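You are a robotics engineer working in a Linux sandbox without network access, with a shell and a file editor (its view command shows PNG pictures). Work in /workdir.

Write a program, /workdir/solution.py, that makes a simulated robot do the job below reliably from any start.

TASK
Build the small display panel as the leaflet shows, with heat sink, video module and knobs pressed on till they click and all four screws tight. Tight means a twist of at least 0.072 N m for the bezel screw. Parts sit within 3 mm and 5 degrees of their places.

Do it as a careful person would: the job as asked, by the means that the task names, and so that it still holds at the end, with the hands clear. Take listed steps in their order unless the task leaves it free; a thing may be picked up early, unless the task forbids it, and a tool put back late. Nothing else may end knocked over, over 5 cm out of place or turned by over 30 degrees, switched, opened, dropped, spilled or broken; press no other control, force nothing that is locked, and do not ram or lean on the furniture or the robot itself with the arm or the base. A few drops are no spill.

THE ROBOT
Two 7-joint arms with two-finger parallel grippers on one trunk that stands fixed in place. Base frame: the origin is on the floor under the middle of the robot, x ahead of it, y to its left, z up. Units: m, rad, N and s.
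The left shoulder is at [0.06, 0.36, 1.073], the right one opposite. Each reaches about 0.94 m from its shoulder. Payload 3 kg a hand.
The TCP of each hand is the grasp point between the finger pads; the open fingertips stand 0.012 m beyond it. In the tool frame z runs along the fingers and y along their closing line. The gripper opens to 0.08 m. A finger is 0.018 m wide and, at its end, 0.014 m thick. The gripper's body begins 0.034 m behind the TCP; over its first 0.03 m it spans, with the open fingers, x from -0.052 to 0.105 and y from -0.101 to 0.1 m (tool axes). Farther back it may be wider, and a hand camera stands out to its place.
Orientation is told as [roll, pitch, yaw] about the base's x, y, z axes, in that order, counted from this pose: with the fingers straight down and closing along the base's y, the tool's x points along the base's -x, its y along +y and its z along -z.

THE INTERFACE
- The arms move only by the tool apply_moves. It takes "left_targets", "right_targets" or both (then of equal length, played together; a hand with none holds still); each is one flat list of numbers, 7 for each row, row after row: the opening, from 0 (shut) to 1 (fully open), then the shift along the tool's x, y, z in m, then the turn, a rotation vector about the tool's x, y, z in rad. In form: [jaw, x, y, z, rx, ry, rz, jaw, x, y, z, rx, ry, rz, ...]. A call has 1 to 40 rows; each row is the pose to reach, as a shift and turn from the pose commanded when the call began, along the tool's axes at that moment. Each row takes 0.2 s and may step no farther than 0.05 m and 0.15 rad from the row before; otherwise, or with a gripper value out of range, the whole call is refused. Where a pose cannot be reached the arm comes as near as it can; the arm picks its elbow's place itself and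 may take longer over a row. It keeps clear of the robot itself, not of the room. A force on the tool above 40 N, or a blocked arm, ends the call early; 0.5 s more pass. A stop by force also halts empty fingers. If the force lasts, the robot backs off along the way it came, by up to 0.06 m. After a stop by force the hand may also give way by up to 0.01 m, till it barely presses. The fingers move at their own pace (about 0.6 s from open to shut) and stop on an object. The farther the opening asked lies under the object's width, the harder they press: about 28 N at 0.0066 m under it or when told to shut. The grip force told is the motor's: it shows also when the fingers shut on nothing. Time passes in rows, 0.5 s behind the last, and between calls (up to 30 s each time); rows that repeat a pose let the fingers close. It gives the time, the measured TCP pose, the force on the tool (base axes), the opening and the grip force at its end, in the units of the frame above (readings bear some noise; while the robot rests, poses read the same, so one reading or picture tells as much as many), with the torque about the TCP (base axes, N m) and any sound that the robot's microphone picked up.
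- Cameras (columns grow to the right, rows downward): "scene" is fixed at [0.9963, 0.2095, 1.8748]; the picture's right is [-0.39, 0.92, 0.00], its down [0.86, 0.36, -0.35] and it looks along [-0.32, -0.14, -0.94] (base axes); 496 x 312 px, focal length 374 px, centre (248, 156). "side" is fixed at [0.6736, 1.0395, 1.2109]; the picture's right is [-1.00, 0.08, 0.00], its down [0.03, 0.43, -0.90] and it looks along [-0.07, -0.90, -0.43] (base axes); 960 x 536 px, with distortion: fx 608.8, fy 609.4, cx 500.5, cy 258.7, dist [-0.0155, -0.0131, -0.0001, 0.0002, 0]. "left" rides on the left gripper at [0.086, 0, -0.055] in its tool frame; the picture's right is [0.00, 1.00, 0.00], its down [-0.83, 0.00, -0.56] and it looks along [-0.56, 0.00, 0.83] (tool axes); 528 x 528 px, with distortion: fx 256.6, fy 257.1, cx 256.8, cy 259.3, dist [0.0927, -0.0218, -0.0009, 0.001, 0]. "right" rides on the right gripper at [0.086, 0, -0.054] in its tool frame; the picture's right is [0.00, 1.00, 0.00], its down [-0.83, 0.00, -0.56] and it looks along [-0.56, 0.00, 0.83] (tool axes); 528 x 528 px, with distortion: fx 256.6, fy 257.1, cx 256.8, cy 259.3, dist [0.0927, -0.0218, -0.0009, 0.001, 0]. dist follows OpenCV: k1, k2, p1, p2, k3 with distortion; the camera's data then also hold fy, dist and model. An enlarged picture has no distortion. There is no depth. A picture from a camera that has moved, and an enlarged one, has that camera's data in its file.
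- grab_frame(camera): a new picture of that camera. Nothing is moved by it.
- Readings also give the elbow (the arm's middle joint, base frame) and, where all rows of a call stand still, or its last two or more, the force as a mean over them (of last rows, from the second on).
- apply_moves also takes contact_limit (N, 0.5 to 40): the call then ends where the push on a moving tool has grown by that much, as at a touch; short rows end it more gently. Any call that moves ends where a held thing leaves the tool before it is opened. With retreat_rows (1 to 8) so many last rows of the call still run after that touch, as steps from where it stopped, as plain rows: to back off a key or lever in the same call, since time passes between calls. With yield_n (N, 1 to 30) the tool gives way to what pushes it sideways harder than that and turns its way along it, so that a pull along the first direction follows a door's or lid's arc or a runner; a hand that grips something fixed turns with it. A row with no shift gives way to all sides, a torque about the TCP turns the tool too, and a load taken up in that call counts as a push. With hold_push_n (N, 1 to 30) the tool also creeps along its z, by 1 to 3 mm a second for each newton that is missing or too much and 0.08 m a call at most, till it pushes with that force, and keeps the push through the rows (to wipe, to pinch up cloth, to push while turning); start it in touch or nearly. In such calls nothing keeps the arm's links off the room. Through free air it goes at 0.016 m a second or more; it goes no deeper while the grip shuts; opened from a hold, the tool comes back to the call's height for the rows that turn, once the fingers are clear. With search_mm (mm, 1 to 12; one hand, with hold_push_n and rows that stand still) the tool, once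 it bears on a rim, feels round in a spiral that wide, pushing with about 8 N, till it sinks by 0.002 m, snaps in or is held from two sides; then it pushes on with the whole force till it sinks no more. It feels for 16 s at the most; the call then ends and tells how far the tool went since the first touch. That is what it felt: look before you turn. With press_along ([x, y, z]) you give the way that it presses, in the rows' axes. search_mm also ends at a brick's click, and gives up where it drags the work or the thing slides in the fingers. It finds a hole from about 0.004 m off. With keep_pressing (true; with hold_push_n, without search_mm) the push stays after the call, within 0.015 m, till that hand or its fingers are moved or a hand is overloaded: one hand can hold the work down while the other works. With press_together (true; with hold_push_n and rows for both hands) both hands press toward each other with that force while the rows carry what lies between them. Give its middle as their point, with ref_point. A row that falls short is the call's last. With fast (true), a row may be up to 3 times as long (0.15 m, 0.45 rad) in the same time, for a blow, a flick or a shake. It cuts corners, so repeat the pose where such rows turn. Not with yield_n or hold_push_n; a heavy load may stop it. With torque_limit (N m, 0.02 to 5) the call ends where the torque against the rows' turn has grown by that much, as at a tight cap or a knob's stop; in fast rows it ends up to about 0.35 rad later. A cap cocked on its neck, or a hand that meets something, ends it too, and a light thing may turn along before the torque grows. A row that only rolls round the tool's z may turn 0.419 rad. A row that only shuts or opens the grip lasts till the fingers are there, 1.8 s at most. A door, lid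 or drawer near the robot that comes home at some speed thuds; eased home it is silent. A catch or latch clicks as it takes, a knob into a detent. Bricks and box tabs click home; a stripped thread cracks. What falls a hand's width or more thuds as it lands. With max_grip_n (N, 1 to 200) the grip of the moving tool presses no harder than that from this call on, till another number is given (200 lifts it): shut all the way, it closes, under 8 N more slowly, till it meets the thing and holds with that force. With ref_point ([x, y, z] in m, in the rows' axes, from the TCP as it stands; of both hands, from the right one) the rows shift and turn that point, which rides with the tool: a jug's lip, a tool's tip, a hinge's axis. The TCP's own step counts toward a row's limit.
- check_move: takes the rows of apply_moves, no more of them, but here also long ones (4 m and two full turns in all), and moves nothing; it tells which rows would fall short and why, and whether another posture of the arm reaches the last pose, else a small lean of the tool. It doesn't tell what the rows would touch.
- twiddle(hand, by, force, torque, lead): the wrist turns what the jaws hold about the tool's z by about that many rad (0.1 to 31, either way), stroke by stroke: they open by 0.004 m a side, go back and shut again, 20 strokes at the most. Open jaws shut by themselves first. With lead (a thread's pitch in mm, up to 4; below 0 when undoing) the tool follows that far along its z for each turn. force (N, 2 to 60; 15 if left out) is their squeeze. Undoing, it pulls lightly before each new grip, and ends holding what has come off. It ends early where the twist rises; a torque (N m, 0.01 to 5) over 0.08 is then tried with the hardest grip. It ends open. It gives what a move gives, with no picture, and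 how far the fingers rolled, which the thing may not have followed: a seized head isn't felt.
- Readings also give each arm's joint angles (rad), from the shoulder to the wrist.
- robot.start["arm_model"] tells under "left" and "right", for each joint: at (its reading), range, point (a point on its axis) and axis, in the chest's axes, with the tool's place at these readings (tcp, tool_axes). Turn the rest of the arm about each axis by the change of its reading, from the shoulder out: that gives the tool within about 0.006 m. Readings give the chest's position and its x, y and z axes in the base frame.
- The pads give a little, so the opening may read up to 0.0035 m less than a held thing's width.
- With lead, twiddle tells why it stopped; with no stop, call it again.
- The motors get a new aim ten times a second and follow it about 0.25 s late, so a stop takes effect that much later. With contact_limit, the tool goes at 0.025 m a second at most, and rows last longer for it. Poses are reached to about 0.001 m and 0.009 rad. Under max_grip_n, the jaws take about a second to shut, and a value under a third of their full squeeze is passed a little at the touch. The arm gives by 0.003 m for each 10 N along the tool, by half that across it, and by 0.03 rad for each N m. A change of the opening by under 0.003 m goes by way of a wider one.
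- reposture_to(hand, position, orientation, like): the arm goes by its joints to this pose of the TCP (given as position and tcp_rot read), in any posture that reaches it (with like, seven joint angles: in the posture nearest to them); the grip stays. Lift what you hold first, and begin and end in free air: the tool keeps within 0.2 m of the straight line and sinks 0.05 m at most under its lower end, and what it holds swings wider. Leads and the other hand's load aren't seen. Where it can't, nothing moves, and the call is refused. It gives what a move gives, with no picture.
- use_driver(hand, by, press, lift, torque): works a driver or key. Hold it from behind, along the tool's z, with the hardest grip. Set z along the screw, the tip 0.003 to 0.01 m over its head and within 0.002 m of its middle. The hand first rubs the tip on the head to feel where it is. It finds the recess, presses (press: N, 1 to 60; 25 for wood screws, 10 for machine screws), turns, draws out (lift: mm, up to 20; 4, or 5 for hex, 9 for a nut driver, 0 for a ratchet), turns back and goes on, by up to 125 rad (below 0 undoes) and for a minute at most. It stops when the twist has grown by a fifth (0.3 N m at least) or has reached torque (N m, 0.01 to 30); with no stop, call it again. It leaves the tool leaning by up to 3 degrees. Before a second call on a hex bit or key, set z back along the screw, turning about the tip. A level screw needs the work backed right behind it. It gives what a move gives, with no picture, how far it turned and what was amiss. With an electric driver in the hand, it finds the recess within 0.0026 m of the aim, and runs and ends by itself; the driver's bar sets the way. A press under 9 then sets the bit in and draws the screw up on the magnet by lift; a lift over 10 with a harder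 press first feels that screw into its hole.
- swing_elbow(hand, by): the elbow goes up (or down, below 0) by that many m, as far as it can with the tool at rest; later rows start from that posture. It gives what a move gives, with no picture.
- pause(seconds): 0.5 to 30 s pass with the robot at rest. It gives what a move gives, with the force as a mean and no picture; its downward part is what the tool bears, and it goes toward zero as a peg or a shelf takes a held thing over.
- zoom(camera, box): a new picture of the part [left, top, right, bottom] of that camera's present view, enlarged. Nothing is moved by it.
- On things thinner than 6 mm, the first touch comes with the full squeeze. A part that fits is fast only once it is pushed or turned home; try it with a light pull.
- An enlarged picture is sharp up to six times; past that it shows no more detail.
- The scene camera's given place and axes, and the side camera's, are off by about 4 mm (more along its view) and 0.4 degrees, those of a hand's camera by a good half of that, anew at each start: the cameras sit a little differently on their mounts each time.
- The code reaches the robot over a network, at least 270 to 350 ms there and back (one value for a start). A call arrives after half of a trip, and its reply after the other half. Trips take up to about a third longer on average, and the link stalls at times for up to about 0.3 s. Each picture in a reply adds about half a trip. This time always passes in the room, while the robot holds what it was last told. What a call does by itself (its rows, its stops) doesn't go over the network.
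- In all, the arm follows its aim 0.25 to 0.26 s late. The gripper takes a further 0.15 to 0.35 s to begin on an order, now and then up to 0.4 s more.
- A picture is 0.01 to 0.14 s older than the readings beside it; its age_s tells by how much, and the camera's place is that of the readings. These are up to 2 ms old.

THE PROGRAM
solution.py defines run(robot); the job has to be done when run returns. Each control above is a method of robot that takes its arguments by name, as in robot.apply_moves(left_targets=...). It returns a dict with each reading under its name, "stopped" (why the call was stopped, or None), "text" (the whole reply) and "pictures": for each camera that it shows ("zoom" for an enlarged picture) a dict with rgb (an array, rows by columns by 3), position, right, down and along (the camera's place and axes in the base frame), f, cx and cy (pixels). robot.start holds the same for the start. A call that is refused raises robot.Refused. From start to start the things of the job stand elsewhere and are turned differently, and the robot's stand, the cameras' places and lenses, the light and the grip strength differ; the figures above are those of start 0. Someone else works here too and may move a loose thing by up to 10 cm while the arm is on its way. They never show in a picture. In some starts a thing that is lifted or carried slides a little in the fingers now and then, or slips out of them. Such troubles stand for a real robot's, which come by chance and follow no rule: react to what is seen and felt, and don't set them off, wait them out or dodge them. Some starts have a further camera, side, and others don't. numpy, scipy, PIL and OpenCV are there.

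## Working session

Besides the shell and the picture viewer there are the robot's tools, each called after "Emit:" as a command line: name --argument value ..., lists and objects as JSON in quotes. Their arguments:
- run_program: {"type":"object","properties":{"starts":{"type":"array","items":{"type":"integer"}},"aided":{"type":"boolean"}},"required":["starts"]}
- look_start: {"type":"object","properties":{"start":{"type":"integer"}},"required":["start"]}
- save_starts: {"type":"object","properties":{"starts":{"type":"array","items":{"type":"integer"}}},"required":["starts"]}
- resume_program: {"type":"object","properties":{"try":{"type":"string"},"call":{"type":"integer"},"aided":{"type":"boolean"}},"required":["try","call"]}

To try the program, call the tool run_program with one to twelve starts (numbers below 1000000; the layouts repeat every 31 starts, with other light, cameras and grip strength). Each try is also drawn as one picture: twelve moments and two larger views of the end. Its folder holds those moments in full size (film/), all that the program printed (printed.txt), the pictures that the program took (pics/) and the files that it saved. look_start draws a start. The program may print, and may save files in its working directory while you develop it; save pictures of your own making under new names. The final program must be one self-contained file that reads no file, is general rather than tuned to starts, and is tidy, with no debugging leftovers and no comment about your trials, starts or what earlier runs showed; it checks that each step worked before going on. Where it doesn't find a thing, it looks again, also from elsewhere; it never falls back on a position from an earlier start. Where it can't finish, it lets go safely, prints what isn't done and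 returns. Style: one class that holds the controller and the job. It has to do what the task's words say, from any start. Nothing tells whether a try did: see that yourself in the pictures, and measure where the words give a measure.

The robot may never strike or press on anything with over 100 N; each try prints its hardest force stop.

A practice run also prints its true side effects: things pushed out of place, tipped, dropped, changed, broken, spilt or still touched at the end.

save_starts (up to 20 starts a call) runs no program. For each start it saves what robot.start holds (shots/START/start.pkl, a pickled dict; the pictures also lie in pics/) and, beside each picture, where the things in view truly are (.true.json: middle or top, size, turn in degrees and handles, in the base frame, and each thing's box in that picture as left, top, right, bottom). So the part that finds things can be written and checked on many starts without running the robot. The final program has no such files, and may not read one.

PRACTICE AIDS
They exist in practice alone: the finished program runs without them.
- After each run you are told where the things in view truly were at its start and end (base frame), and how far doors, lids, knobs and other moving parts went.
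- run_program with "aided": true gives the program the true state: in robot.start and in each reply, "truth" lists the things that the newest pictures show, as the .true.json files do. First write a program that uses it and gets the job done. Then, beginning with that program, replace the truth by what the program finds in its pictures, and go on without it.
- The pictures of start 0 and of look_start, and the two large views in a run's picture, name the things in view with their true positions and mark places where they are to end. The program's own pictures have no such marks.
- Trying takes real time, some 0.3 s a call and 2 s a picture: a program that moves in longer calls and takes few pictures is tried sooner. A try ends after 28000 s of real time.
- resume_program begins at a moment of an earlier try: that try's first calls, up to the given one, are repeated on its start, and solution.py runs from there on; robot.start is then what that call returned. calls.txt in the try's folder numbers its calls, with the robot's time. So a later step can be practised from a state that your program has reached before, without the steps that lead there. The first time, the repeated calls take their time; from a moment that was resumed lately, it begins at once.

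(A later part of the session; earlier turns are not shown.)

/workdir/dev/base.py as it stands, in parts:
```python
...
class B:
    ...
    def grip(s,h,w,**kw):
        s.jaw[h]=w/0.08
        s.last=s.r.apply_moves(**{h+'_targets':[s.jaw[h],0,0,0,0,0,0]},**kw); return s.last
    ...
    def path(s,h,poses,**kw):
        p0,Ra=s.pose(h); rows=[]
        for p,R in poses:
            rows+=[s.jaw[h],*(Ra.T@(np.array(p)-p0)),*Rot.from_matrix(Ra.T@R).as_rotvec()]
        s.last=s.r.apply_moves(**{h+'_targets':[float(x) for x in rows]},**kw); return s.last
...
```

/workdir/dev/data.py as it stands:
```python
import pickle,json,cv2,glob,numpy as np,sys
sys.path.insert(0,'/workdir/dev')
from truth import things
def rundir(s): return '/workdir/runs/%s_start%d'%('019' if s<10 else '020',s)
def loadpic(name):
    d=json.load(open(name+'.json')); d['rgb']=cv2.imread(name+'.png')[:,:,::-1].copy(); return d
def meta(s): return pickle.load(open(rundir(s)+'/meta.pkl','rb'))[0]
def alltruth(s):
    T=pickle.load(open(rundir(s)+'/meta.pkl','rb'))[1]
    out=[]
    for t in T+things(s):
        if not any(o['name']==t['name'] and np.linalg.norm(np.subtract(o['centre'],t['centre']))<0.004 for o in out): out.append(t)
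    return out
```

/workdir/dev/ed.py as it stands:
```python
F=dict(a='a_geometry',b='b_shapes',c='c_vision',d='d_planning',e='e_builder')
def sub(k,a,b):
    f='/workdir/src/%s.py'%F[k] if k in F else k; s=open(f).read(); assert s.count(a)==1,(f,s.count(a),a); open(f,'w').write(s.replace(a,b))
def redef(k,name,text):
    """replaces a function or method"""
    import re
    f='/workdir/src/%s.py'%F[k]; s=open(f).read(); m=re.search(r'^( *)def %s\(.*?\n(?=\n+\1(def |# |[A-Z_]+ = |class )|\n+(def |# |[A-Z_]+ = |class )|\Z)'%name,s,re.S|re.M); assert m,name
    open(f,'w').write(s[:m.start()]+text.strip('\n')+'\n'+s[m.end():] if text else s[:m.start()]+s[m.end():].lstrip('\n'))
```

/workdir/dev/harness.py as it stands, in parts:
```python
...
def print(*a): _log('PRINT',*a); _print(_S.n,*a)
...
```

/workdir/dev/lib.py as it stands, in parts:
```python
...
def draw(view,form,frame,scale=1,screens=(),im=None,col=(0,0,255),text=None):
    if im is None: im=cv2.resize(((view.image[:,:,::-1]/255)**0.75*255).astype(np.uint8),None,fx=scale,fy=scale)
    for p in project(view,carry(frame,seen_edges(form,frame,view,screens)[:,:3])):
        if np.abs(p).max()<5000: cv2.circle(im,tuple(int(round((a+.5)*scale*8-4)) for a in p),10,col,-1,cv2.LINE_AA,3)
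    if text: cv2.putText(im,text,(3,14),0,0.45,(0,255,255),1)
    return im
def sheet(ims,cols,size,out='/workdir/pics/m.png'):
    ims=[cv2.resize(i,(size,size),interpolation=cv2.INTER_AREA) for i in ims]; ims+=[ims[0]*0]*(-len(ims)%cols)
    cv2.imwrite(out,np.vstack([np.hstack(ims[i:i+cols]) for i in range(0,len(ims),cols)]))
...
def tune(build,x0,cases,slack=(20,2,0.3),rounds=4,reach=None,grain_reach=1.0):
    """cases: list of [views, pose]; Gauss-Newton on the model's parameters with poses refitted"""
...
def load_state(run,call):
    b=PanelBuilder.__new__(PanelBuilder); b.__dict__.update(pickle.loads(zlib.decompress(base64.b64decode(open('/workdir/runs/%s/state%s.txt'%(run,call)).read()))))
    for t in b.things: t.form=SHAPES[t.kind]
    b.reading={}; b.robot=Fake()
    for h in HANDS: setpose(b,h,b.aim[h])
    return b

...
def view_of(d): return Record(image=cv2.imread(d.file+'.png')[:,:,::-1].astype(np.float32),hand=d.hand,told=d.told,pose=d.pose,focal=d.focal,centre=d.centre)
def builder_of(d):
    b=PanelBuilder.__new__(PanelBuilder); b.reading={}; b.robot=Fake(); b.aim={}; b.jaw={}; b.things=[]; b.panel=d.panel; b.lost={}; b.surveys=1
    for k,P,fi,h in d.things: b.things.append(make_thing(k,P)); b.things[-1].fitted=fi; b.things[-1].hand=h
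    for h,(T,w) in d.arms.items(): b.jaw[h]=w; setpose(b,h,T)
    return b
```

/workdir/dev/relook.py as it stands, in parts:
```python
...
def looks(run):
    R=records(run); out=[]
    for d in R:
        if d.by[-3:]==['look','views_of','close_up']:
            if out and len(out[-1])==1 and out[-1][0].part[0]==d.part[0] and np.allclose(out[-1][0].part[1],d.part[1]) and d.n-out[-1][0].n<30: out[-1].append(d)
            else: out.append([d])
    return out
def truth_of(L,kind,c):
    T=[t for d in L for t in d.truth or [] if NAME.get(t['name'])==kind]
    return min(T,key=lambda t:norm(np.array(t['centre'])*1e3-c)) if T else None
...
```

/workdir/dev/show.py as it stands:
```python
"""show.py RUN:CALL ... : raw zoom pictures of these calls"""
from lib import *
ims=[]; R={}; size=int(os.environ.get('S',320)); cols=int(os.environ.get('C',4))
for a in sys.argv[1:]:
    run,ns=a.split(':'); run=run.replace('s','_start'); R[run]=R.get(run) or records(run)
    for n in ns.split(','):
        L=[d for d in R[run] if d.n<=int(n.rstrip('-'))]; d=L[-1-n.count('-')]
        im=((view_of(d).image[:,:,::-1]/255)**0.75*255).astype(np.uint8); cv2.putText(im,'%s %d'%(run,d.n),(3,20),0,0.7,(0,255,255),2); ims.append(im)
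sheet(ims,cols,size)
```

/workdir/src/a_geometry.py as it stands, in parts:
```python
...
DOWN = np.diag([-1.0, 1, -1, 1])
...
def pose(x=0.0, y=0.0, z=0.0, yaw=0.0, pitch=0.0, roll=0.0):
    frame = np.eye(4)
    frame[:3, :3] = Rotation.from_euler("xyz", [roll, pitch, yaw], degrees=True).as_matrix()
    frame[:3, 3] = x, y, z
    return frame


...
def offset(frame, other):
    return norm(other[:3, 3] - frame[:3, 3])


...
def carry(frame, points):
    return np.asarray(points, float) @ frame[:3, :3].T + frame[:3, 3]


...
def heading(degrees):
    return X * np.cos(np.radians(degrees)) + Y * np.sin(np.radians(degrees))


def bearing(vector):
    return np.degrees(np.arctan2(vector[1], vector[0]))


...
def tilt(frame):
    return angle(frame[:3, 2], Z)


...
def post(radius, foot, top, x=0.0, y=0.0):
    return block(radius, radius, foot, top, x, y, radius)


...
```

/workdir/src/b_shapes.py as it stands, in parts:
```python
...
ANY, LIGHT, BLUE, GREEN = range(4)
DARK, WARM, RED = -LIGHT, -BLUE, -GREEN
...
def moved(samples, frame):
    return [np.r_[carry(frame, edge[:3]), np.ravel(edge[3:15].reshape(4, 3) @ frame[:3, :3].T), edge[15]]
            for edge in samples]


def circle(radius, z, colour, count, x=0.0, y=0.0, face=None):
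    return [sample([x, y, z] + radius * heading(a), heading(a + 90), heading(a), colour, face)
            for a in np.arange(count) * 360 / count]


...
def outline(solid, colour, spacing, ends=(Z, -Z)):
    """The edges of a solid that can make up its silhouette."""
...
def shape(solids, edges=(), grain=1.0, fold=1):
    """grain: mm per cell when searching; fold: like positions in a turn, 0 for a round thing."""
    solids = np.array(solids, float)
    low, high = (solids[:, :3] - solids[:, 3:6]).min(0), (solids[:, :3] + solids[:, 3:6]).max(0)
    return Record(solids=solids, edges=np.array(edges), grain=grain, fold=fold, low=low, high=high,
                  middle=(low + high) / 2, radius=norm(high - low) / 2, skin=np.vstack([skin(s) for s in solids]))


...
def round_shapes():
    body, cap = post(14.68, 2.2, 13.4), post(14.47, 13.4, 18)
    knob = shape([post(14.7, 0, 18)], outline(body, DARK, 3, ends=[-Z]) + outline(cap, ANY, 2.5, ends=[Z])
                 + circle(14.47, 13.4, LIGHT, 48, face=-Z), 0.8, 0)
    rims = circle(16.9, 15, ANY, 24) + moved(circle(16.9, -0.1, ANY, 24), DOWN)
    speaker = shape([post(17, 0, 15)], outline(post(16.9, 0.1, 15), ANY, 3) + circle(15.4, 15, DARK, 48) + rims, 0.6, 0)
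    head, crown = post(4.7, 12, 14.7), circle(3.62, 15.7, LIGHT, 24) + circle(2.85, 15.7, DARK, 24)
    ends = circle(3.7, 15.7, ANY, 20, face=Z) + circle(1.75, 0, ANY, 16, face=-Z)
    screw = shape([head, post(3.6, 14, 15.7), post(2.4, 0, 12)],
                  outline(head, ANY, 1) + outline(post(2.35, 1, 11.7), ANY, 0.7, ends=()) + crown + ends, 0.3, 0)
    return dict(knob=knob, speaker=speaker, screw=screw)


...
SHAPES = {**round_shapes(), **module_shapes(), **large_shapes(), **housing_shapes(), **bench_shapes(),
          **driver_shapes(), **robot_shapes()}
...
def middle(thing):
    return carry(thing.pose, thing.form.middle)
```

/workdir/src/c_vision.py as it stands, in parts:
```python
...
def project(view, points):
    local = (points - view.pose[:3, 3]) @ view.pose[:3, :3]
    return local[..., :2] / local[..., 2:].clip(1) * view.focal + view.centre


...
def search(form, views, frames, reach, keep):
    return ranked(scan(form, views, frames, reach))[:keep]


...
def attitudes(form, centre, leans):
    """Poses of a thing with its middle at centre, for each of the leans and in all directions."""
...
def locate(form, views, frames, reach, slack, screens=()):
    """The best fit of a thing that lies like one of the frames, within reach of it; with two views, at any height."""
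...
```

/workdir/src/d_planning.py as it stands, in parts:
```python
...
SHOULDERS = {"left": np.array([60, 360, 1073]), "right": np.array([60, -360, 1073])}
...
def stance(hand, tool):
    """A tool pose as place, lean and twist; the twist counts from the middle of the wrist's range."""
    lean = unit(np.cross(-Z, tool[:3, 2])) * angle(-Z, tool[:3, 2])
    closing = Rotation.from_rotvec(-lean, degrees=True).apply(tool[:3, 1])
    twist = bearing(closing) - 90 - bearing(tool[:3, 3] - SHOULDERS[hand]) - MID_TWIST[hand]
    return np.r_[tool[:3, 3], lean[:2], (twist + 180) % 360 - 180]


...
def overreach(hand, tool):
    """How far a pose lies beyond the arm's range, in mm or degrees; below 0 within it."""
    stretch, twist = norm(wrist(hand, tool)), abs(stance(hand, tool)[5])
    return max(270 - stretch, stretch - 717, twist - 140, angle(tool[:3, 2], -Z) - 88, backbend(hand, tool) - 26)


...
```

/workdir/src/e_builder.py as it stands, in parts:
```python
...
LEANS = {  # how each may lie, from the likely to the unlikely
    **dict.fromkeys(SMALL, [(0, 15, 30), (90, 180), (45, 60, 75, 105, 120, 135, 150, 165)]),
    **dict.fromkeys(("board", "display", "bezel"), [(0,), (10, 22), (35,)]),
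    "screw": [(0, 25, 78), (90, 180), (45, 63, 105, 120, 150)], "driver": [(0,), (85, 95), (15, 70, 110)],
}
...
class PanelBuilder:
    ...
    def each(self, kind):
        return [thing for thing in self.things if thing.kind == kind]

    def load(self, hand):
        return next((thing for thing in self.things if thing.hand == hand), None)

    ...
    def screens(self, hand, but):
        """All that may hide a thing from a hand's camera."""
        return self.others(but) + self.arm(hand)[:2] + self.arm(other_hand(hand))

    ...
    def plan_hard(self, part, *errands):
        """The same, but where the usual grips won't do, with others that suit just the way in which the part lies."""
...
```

View /workdir/pics/m.png

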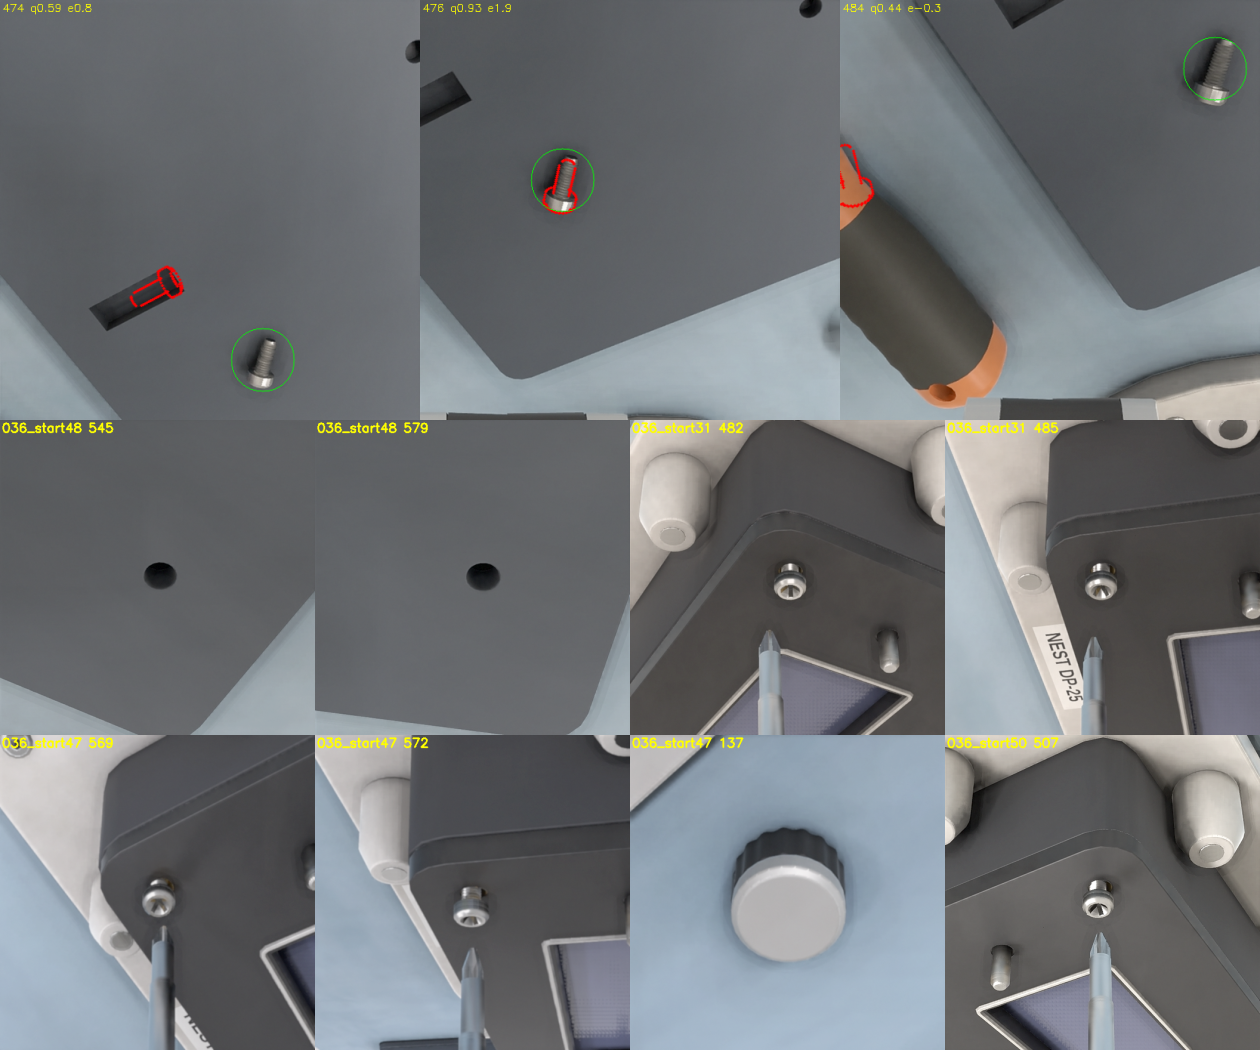

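```bash
cd /workdir/dev; cat > lookstats.py <<'EOF'
import re,glob,sys,numpy as np,collections
R=collections.defaultdict(list)
for f in sorted(glob.glob('/workdir/runs/%s/log.txt'%sys.argv[1])):
    for l in open(f):
        m=re.search(r'look (\w+) \w+ (ok|NO) q([\d.]+) e([-\d.]+) rel .* t([\d.]+)\) (?:T-err \[(.*?)\] tilt (\d+))?',l)
        if m:
            err=np.array(m[6].split(),float) if m[6] else np.ones(3)*99
            real=np.linalg.norm(err)<8; good=real and abs(float(m[5])-int(m[7]))<20
            R[m[1],'phantom' if not real else 'wrongtilt' if not good else 'up' if int(m[7])<40 else 'lying'].append((float(m[4]),float(m[3]),f.split('/')[3].replace('_start','s')+':'+l.split()[0]))
for k in sorted(R):
    L=sorted(R[k]); e=[x[0] for x in L]
    print(k,len(L),np.percentile(e,[0,10,50,100]).round(1),' '.join('%.1f/%.2f@%s'%x for x in (L[::-1] if k[1] in('phantom','wrongtilt') else L)[:4]))
EOF
python3 lookstats.py '03[56]*'
```

```text
('bezel', 'up') 46 [ 9.8 10.4 11.1 11.8] 9.8/0.88@036s45:301 10.2/0.89@036s38:285 10.3/0.89@035s17:484 10.3/0.91@036s50:306
('board', 'up') 75 [ 6.5  7.5  8.9 10.4] 6.5/0.82@035s14:309 7.0/0.90@036s36:119 7.2/0.94@036s50:155 7.3/0.89@035s19:113
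('display', 'up') 51 [ 7.9  8.5  9.6 10.3] 7.9/0.92@035s18:325 8.3/0.87@035s14:684 8.4/0.91@035s14:665 8.5/0.89@035s18:344
('driver', 'phantom') 23 [5.7 6.9 7.9 8.3] 8.3/0.99@036s36:559 8.3/0.99@036s36:438 8.3/0.98@036s46:419 8.3/0.98@036s32:451
('knob', 'lying') 24 [1.2 1.9 2.5 3.2] 1.2/0.59@035s15:1469 1.5/0.66@035s15:1767 1.8/0.63@035s15:787 2.0/0.71@035s17:1045
('knob', 'phantom') 37 [-1.  -0.3  0.   2.3] 2.3/0.83@035s1:991 1.8/0.79@035s1:1024 1.4/0.60@035s15:837 1.1/0.58@035s15:1500
('knob', 'up') 102 [2.4 3.1 4.6 6.4] 2.4/0.61@036s46:553 2.5/0.62@035s15:903 2.5/0.62@036s38:751 2.7/0.63@036s45:653
('knob', 'wrongtilt') 2 [1.4 1.6 2.3 3.2] 3.2/0.68@035s14:954 1.4/0.65@035s15:1119
('screw', 'lying') 39 [3.2 3.9 4.6 5. ] 3.2/0.82@036s38:314 3.4/0.71@036s36:90 3.7/0.73@035s13:1003 3.8/0.78@035s15:486
('screw', 'phantom') 94 [-1.7  1.7  2.2  3.4] 3.4/0.83@035s0:386 3.4/0.78@035s17:796 3.3/0.83@035s0:406 3.3/0.74@035s17:821
('screw', 'up') 186 [2.3 3.8 5.2 7.4] 2.3/0.59@036s38:490 2.8/0.61@036s45:373 2.9/0.60@036s45:364 2.9/0.61@036s45:338
('sink', 'lying') 9 [4.3 4.4 5.  6. ] 4.3/0.82@035s14:340 4.4/0.79@035s14:160 4.5/0.84@035s0:448 4.6/0.88@035s13:338
('sink', 'phantom') 5 [0.  0.1 1.3 3.1] 3.1/0.97@035s17:175 2.8/0.87@035s17:179 1.3/0.58@035s17:188 0.3/0.50@035s17:202
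('sink', 'up') 56 [ 5.3  6.9  8.6 11.8] 5.3/0.77@035s0:238 5.6/0.79@036s31:120 6.5/0.73@035s15:188 6.5/0.81@036s48:115
('speaker', 'lying') 14 [2.3 2.5 3.  4.1] 2.3/0.78@035s14:559 2.4/0.70@035s0:565 2.7/0.73@036s48:287 2.7/0.83@035s14:458
('speaker', 'phantom') 1 [0. 0. 0. 0.] 0.0/0.29@035s0:273
('speaker', 'up') 53 [5.3 5.6 6.7 8.7] 5.3/0.74@036s38:210 5.3/0.86@036s36:226 5.5/0.76@036s49:201 5.5/0.88@036s46:225
('video', 'lying') 7 [2.6 3.1 3.8 5.1] 2.6/0.69@035s0:505 3.4/0.75@035s13:125 3.7/0.77@035s17:302 3.8/0.78@035s13:121
('video', 'phantom') 2 [0. 0. 0. 0.] 0.0/0.00@036s32:161 0.0/0.00@035s1:179
('video', 'up') 61 [4.1 5.6 7.3 8. ] 4.1/0.70@035s0:530 5.1/0.99@035s15:219 5.2/0.78@036s46:186 5.4/0.80@036s36:211
```

```bash
cd /workdir/dev; cat relook.py t12.py | head -70; S=210 C=6 python3 show.py 035s0:386-,386 036s38:490-,490 036s45:373-,373 036s46:553-,553 036s38:751-,751 035s14:954-,954 035s15:1469-,1469,787-,787 035s17:1045-,1045 035s1:991-,991 035s17:175-,175 035s14:559-,559
```

```text
"""relook.py RUNGLOB [kind] [mintilt]: redoes recorded looks offline"""
from lib import *
import time
def looks(run):
    R=records(run); out=[]
    for d in R:
        if d.by[-3:]==['look','views_of','close_up']:
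            if out and len(out[-1])==1 and out[-1][0].part[0]==d.part[0] and np.allclose(out[-1][0].part[1],d.part[1]) and d.n-out[-1][0].n<30: out[-1].append(d)
            else: out.append([d])
    return out
def truth_of(L,kind,c):
    T=[t for d in L for t in d.truth or [] if NAME.get(t['name'])==kind]
    return min(T,key=lambda t:norm(np.array(t['centre'])*1e3-c)) if T else None
def redo(L):
    vs=[]
    for d in L:
        b=builder_of(d); part=min(b.each(d.part[0]),key=lambda t:offset(t.pose,d.part[1])); b.zoom=lambda *a: view_of(d); vs.append(b.close_up(d.hand,0,0,part))
    b.views_of=lambda *a: vs; t=time.time(); ok=b.look(d.hand,part); t=time.time()-t; scr=b.screens(d.hand,part)
    r=fit(part.form,part.pose,vs,(20,20,5),scr); T=truth_of(L,part.kind,middle(part))
    return Record(ok=ok,part=part,vs=vs,r=r,T=T,t=t,scr=scr,b=b,err=middle(part)-np.array(T['centre'])*1e3 if T else np.full(3,99.),name='%s:%d'%(d.run.replace('_start','s'),d.n))
if __name__=='__main__':
    kinds=sys.argv[2].split(',') if len(sys.argv)>2 and sys.argv[2]!='all' else RECIPES; lo=float(sys.argv[3]) if len(sys.argv)>3 else -1; hi=float(sys.argv[4]) if len(sys.argv)>4 else 999; ims=[]
    for run in sorted(glob.glob('/workdir/runs/'+sys.argv[1])):
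        for L in looks(run.split('/')[-1]):
            T=truth_of(L,L[0].part[0],L[0].part[1][:3,3])
            if L[0].part[0] not in kinds or T and not lo<=T['tilt']<=hi: continue
            x=redo(L); print(x.name,x.part.kind,x.ok,'q%.2f e%.1f t%.0f/%s'%(x.r.quality,x.r.evidence,tilt(x.part.pose),x.T and x.T['tilt']),x.err.round(1),'%.0fs'%x.t,flush=True)
            ims+=[draw(v,x.part.form,x.part.pose,screens=x.scr,text=x.name) for v in x.vs]
    sheet(ims[:24],6,260)
from relook import *
import lib
def model(x,sc=WARM,hc=ANY):
    hr,h0,h1,cr,sr,tr=x
    head, shank = post(hr, h0, h1), post(sr, 1, 11.7)
    crown = circle(3.62, 15.7, LIGHT, 24) + circle(2.85, 15.7, DARK, 24) + circle(cr, 15.7, hc, 20, face=Z)
    return shape([head, post(3.6, 14, 15.7), post(2.4, 0, 12)], outline(head, ANY, 1) + outline(shank, sc, 0.7, ends=()) + circle(tr,0,sc,16,face=-Z) + crown, 0.3, 0)
if os.path.exists('/tmp/screws.pkl'): C=pickle.load(open('/tmp/screws.pkl','rb'))
else:
    C=[]
    def small(v,c):
        p=project(v,c); k=int(26*v.focal/norm(v.pose[:3,3]-c)); lo=np.clip(p.astype(int)-k,0,None); v=Record(**vars(v)); v.image=v.image[lo[1]:lo[1]+2*k,lo[0]:lo[0]+2*k].copy(); v.centre=v.centre-lo; return v
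    for run in ('034_start0','034_start13','034_start14'):
        for L in looks(run):
            T=truth_of(L,'screw',L[0].part[1][:3,3])
            if L[0].part[0]=='screw' and norm(np.array(T['centre'])*1e3-L[0].part[1][:3,3])<20: C.append((run+':%d'%L[-1].n,[view_of(d) for d in L],T))
    cal=pickle.load(open('cal.pkl','rb'))
    for s in range(20):
        seen=[]
        for n,i,h,f,P,t in meta(s):
            if NAME.get(n,n)=='screw' and t:
                v=make_view(loadpic(rundir(s)+'/'+f),h,cal[s][1][h]); c=np.array(t['centre'])*1e3
                if in_picture(v,project(v,c)) and not any(norm(c-o)<3 for o in seen): C.append(('%d/%s'%(s,f[-12:-5]),[small(v,c)],t)); seen.append(c)
    pickle.dump(C,open('/tmp/screws.pkl','wb'))
def test(F,name,slack=(20,20,1.5),show=False):
    out={0:[],1:[]}; ims=[]
    for n,vs,T in C:
        c=np.array(T['centre'])*1e3
        r=locate(F,vs,attitudes(F,c+[2,-2,2*(len(vs)>1)],(0,78)),8,slack if len(vs)>1 else (20,0.5,slack[2]))
        e=carry(r.pose,F.middle)-c; ly=T['tilt']>40
        out[ly].append((r.quality,r.evidence,norm(e[:2]),abs(tilt(r.pose)-T['tilt'])))
        if show and (ly or norm(e[:2])>2.5 or abs(tilt(r.pose)-T['tilt'])>10):
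            print('   ',n,len(vs),'q%.2f e%.1f t%.0f/%d way %.0f'%(r.quality,r.evidence,tilt(r.pose),T['tilt'],bearing(r.pose[:3,2])),e.round(1))
            for v in vs:
                im=cv2.copyMakeBorder(draw(v,F,r.pose,scale=2),300,300,300,300,0); p=(project(v,c)*2).astype(int)+300; k=int(26*v.focal/norm(v.pose[:3,3]-c)); ims.append(im[p[1]-k:p[1]+k,p[0]-k:p[0]+k])
    print(name,*['| n%d q %s e %s err %s bad %d'%(len(o),np.percentile(np.array(o)[:,0],[5,50]).round(2),np.percentile(np.array(o)[:,1],[5,50]).round(1),np.percentile(np.array(o)[:,2],[50,95]).round(1),sum(x[3]>8 or x[2]>2.5 for x in o)) for o in out.values()],flush=True)
    if show: sheet(ims[:18],6,220)
if __name__=='__main__':
    test(SHAPES['screw'],'old')
    x=[4.7,12,14.7,3.7,2.35,1.75]
    test(model(x,ANY),'any'); test(model(x,WARM,WARM),'warm2'); test(model([4.55,11.85,14.4,3.7,2.35,1.75]),'mid'); test(model(x),'warm',show=True)
```

View /workdir/pics/m.png

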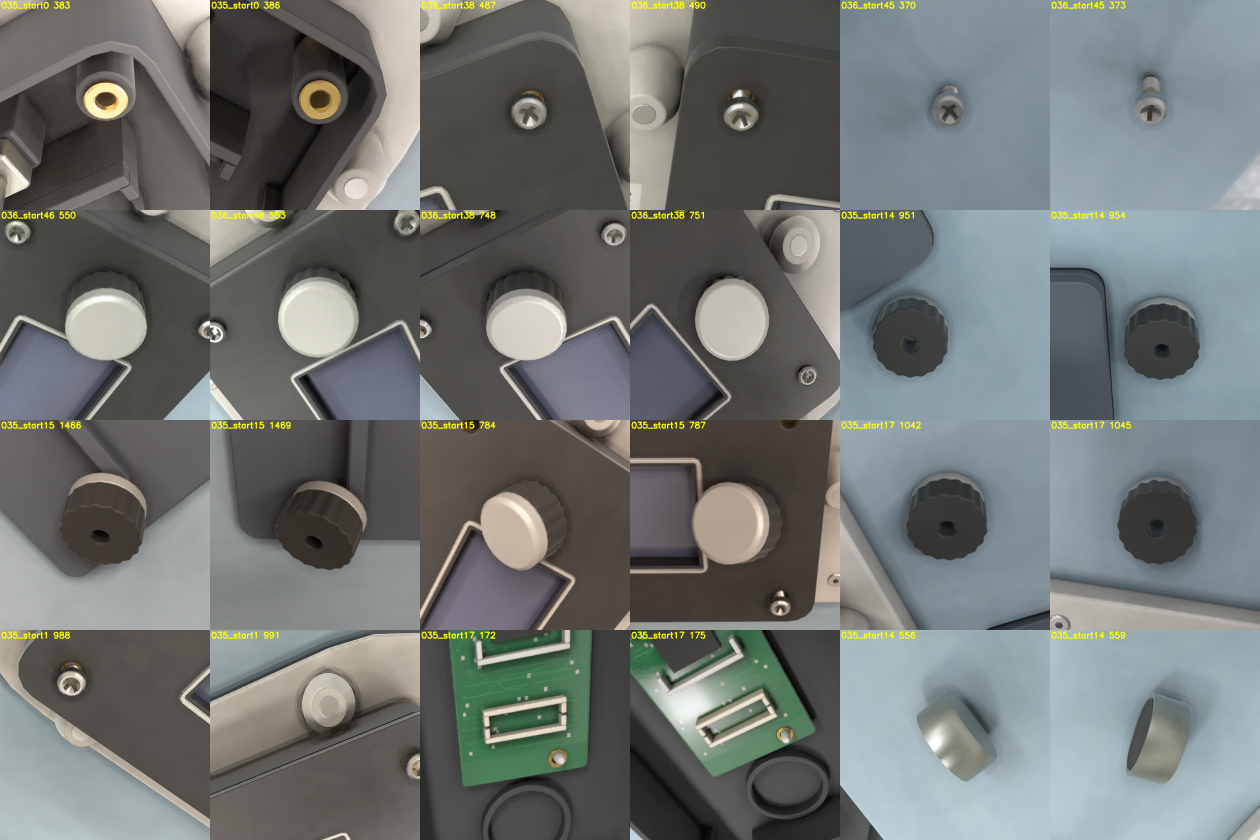

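```bash
cd /workdir/dev; ./lg 035_start0 60 100 150 | grep -E 'screw|survey' | grep -v plan | head -12; cat > t14.py <<'EOF'
from relook import *
if os.path.exists('/tmp/knobs.pkl'): C=pickle.load(open('/tmp/knobs.pkl','rb'))
else:
    C=[]; seen=[]
    for run in sorted(glob.glob('/workdir/runs/03[456]*')):
        run=run.split('/')[-1]
        for L in looks(run):
            T=truth_of(L,'knob',L[0].part[1][:3,3])
            if L[0].part[0]=='knob' and T and len(L)==2 and norm(np.array(T['centre'])*1e3-L[0].part[1][:3,3])<25:
                c=np.array(T['centre'])*1e3
                if any(r==run and norm(c-o)<3 for r,o in seen) or T['tilt']<10 and len(seen)%4: seen.append((run,c)); continue
                seen.append((run,c)); b=builder_of(L[1]); part=min(b.each('knob'),key=lambda t:offset(t.pose,L[1].part[1]))
                C.append((run+':%d'%L[-1].n,[view_of(d) for d in L],T,[t for t in b.screens(L[1].hand,part) if t.kind!='knob']))
    pickle.dump(C,open('/tmp/knobs.pkl','wb'))
def test(F,name,show=False):
    out={0:[],1:[]}; ims=[]; P=[]
    for n,vs,T,scr in C:
        c=np.array(T['centre'])*1e3
        r=max((locate(F,vs,attitudes(F,c+[2,-2,2],l),8,(20,20,5),scr) for l in (LEANS['knob'] if T['tilt']>10 else [(0,)])),key=lambda r:r.evidence)
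        e=carry(r.pose,F.middle)-c; ly=T['tilt']>10; P.append(r.pose)
        out[ly].append((r.quality,r.evidence,norm(e[:2]),abs(tilt(r.pose)-T['tilt']),e[2]))
        if show and ly:
            print('   ',n,'q%.2f e%.1f t%.0f/%d'%(r.quality,r.evidence,tilt(r.pose),T['tilt']),e.round(1))
            for v in vs:
                im=cv2.copyMakeBorder(draw(v,F,r.pose,screens=scr),300,300,300,300,0); p=(project(v,c)).astype(int)+300; k=int(22*v.focal/norm(v.pose[:3,3]-c)); ims.append(im[p[1]-k:p[1]+k,p[0]-k:p[0]+k])
    print(name,*['| n%d q %s e %s err %s dz %s bad %d'%(len(o),np.percentile(np.array(o)[:,0],[5,50]).round(2),np.percentile(np.array(o)[:,1],[5,50]).round(1),np.percentile(np.array(o)[:,2],[50,95]).round(1),np.percentile(np.array(o)[:,4],[5,50,95]).round(1),sum(x[3]>8 or x[2]>2.5 for x in o)) for o in out.values()],flush=True)
    if show: sheet(ims[:24],6,220)
    return P
if __name__=='__main__': test(SHAPES['knob'],'old',True)
EOF
python3 t14.py
```

```text
  62  106 find_large ('screwdriver', 'q0.59 e2.7', '(779.1 -336.3 747.9 y89.6 t87.0)') 
  66  121 identify screw q0.85 e4.7 (698.7 -425.4 741.8 y-3.0 t1.4) 
  67  121 identify screw q0.82 e4.6 (728.0 -394.7 740.9 y5.3 t1.1) 
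  70  127 identify screw q0.66 e2.7 (552.4 -380.1 742.4 y-0.5 t1.4) 
  78  138 identify screw q0.78 e2.1 (702.0 -217.8 748.2 y0.6 t79.2) 
  90  153 survey ([], 'saved 90') cpu 18
  96  187 look screw right ok q0.71 e2.1 rel (307.7 -40.2 -4.4 y135.5 t91.2) T-err [-33.  175.2   1.5] tilt 0 foot 740 
  96  187 !! set_aside no hand can grip the screw
  96  187 !! free_cramped no hand can grip the screw
 100  222 look screw right NO q0.62 e1.3 rel (307.7 -40.2 -4.4 y135.5 t91.2) T-err [-33.  175.2   1.5] tilt 0 foot 740 
 100  222 !! free_cramped the screw is not where it was
    035_start0:892 q0.73 e2.7 t88/90 [-0.8  0.4  0.6]
    035_start1:1107 q0.77 e2.1 t90/90 [-1.1 -5.5 -1.7]
    035_start13:240 q0.76 e2.2 t88/90 [1.  0.7 1. ]
    035_start13:266 q0.79 e2.4 t97/90 [1.9 0.6 1.5]
    035_start14:244 q0.75 e2.5 t91/90 [ 1.  -1.6 -0. ]
    035_start14:257 q0.88 e2.3 t95/90 [-0.7 -2.5  1.6]
    035_start14:1252 q0.84 e3.1 t179/180 [-0.1 -0.5  0.7]
    035_start14:1279 q0.78 e2.8 t88/90 [-0.8 -2.5  2.6]
    035_start15:787 q0.62 e1.6 t40/40 [ 0.9  1.9 -2.5]
    035_start15:837 q0.58 e2.0 t7/46 [-0.3  4.7 -2.6]
    035_start15:1119 q0.83 e2.9 t154/156 [1.1 0.1 0.8]
    035_start17:1041 q0.75 e2.3 t179/180 [0.2 0.7 4.2]
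    036_start31:676 q0.81 e2.8 t178/180 [-0.1 -0.4  1.5]
    036_start31:700 q0.75 e2.6 t88/90 [-0.4 -1.5  0.6]
    036_start38:694 q0.73 e2.1 t95/90 [ 1.1 -0.2 -1.8]
    036_start45:594 q0.81 e3.4 t88/90 [ 0.6 -0.7  4.2]
    036_start45:626 q0.79 e2.9 t88/90 [ 1.4 -0.2  1.1]
    036_start50:605 q0.83 e3.4 t32/33 [ 0.3 -0.1 -1.9]
old | n16 q [0.64 0.76] e [2.7 3.7] err [0.7 1.3] dz [-3.4 -2.1 -0.9] bad 0 | n18 q [0.61 0.78] e [2.  2.6] err [1.4 4.8] dz [-2.5  0.7  4.2] bad 4
```

View /workdir/pics/m.png

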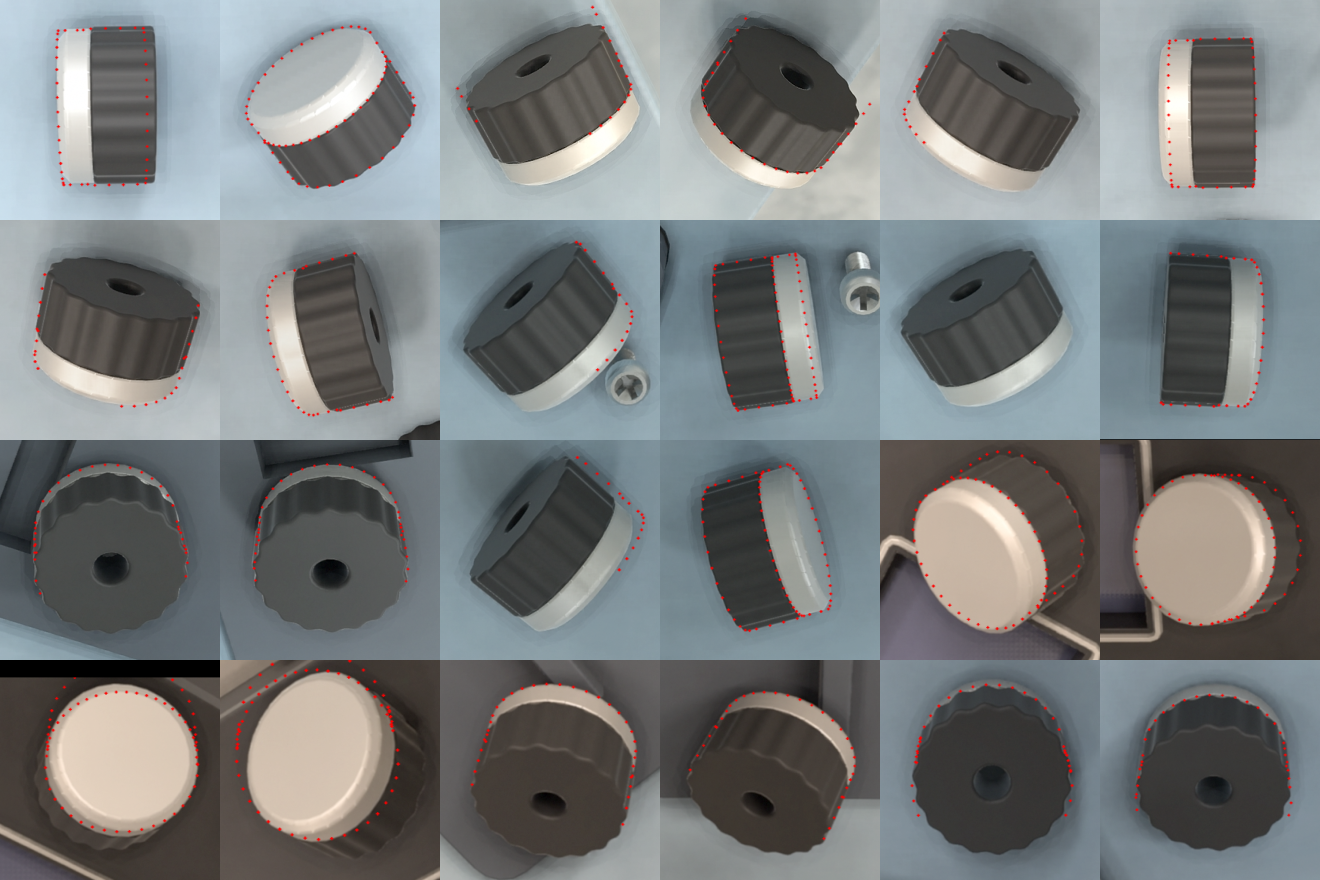

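```bash
cd /workdir/dev; cat > t15.py <<'EOF'
from t14 import *
def model(x):
    rb,zs,rs,rc,zc,rh=x
    body, cap = post(rb, 0.2, 13), post(rc, 13, zc)
    seam = circle(rs, zs, LIGHT, 48, face=-Z) + circle(rs, zs, DARK, 48, face=Z)
    return shape([post(14.7, 0, 17), post(13.5,0,18)], outline(body, DARK, 3, ends=[-Z]) + outline(cap, ANY, 2, ends=[Z]) + seam + moved(circle(rh, 0, ANY, 16), DOWN), 0.8, 0)
x=[14.68,13,14.6,14.3,17.4,3.2]
P=test(model(x),'new')
x=tune(model,x,[[c[1],p] for c,p in zip(C,P) if abs(tilt(p)-c[2]['tilt'])<8],(20,20,5),3); print(x)
test(model(x),'tuned',True)
EOF
python3 t15.py
```

```text
new | n16 q [0.59 0.73] e [2.2 3.6] err [0.7 1.8] dz [-3.1 -1.2  0.2] bad 0 | n18 q [0.57 0.71] e [1.6 2.5] err [0.7 2. ] dz [-1.5 -0.3  1. ] bad 1
  q [0.6 0.7] [14.68 13.   14.6  14.3  17.4   3.2 ]
  q [0.65 0.76] [14.72 12.41 14.57 14.46 17.09  3.36]
  q [0.65 0.82] [14.76 11.97 14.57 14.53 16.76  3.46]
[14.78 11.9  14.57 14.56 16.63  3.49]
    035_start0:892 q0.87 e4.6 t89/90 [-0.5 -0.3 -1.5]
    035_start1:1107 q0.87 e4.8 t90/90 [-0.7  0.3 -1.6]
    035_start13:240 q0.90 e4.4 t90/90 [-0.1 -0.3  0.5]
    035_start13:266 q0.80 e4.1 t90/90 [ 0.4 -0.6  0.4]
    035_start14:244 q0.89 e4.0 t90/90 [ 0.3  0.  -0.4]
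    035_start14:257 q0.87 e3.4 t89/90 [-0.2 -0.3  0.4]
    035_start14:1252 q0.83 e4.7 t180/180 [-0.  -0.3 -1. ]
    035_start14:1279 q0.86 e3.7 t90/90 [-0.2 -0.5 -0.3]
    035_start15:787 q0.66 e2.3 t38/40 [-0.   0.8 -1. ]
    035_start15:837 q0.56 e1.9 t5/46 [ 0.1  3.8 -1.7]
    035_start15:1119 q0.89 e5.6 t155/156 [ 0.9  0.6 -0.7]
    035_start17:1041 q0.79 e4.2 t179/180 [ 0.2  0.5 -1.8]
    036_start31:676 q0.80 e4.2 t179/180 [-0.1 -0.5 -0.2]
    036_start31:700 q0.91 e4.0 t90/90 [-0.2 -0.5  0.3]
    036_start38:694 q0.67 e2.3 t90/90 [ 0.5  0.8 -1.7]
    036_start45:594 q0.87 e4.8 t90/90 [1.  0.4 0. ]
    036_start45:626 q0.82 e3.3 t90/90 [0.5 0.  0.6]
    036_start50:605 q0.86 e3.7 t33/33 [-0.5 -0.  -0.8]
tuned | n16 q [0.67 0.81] e [3.4 4.4] err [0.7 1.2] dz [-1.9 -0.8  0.3] bad 0 | n18 q [0.65 0.86] e [2.2 4. ] err [0.6 1.5] dz [-1.8 -0.5  0.5] bad 1
```

```bash
cd /workdir/dev; python3 - <<'EOF'
from ed import *
sub('b','''    body, cap = post(14.68, 2.2, 13.4), post(14.47, 13.4, 18)
    knob = shape([post(14.7, 0, 18)], outline(body, DARK, 3, ends=[-Z]) + outline(cap, ANY, 2.5, ends=[Z])
                 + circle(14.47, 13.4, LIGHT, 48, face=-Z), 0.8, 0)
''','''    sides = outline(post(14.75, 0.2, 11.9), DARK, 3, ends=[-Z]) + outline(post(14.56, 11.9, 16.6), ANY, 2, ends=[Z])
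    seam = circle(14.57, 11.9, LIGHT, 48, face=-Z) + circle(14.57, 11.9, DARK, 48, face=Z)
    knob = shape([post(14.7, 0, 17), post(13.5, 17, 18)], sides + seam + moved(circle(3.5, 0, ANY, 16), DOWN), 0.8, 0)
''')
EOF
cat > t16.py <<'EOF'
from lib import *
import time
b=load_state('036_start47',137); p=max(b.each('knob'),key=lambda t:t.pose[0,3]); p.pose=pose(*p.pose[:2,3],740)
for lean in range(20,65,5):
    c=middle(p); way=bearing(c-SHOULDERS['left'])
    r=max(r for r in range(700,950) if overreach('left',pose(*SHOULDERS['left'][:2]+r*heading(way)[:2],760,way,-lean)@DOWN)<0); print(lean,r,end='; ')
print(norm((c-SHOULDERS['left'])[:2]))
for back in (0,3,6):
    p.pose[0,3]-=3*bool(back); r=b.plan_hard(p); print(back,r and (r.hand,r.effort,stance(r.hand,r.start@r.grip.frame)))
EOF
python3 t16.py; grep -h "identify" ../runs/03[1-6]*/log.txt | awk '$4!="nothing" && $3=="identify"{print $4, substr($6,2), $5, $NF}' | sort -k1,1 -k2,2n | awk '{if (c[$1]++<9) printf "%s%s/%s/%s ", (c[$1]==1? "\n"$1" ":""), $2,$3,$4}'
```

```text
20 854; 25 865; 30 874; 35 881; 40 885; 45 888; 50 888; 55 885; 60 880; 885.6717788395507
0 None
3 None
6 None

knob 1.1/q0.71/t121.0) 1.2/q0.66/t155.1) 1.2/q0.68/t178.8) 1.2/q0.72/t107.3) 1.2/q0.72/t90.4) 1.2/q0.73/t117.4) 1.3/q0.69/t150.6) 1.9/q0.66/t4.5) 1.9/q0.67/t5.7) 
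screw 1.8/q0.58/t2.4) 2.1/q0.67/t80.4) 2.1/q0.78/t79.2) 2.4/q0.71/t80.2) 2.6/q0.65/t0.8) 2.7/q0.66/t1.4) 2.8/q0.66/t1.4) 2.8/q0.68/t1.5) 2.8/q0.68/t2.9) 
sink 5.0/q0.83/t23.1) 5.1/q0.84/t23.2) 5.7/q0.80/t0.4) 6.0/q0.94/t23.2) 6.5/q0.98/t30.9) 7.0/q0.89/t0.5) 7.0/q0.94/t0.7) 7.0/q0.94/t0.7) 7.1/q0.94/t0.4) 
speaker 2.8/q0.77/t18.4) 2.8/q0.77/t39.2) 3.3/q0.71/t3.0) 3.5/q0.75/t3.4) 3.8/q0.77/t3.2) 3.8/q0.77/t3.6) 4.3/q0.92/t33.2) 4.4/q0.89/t33.2) 4.5/q0.83/t0.8) 
video 4.8/q0.99/t30.2) 4.8/q0.99/t30.6) 4.8/q0.99/t32.8) 5.3/q0.95/t2.8) 5.3/q0.95/t3.0) 5.3/q0.96/t0.3) 5.3/q0.96/t3.4) 5.4/q0.96/t0.4) 5.4/q0.97/t0.3) 
```

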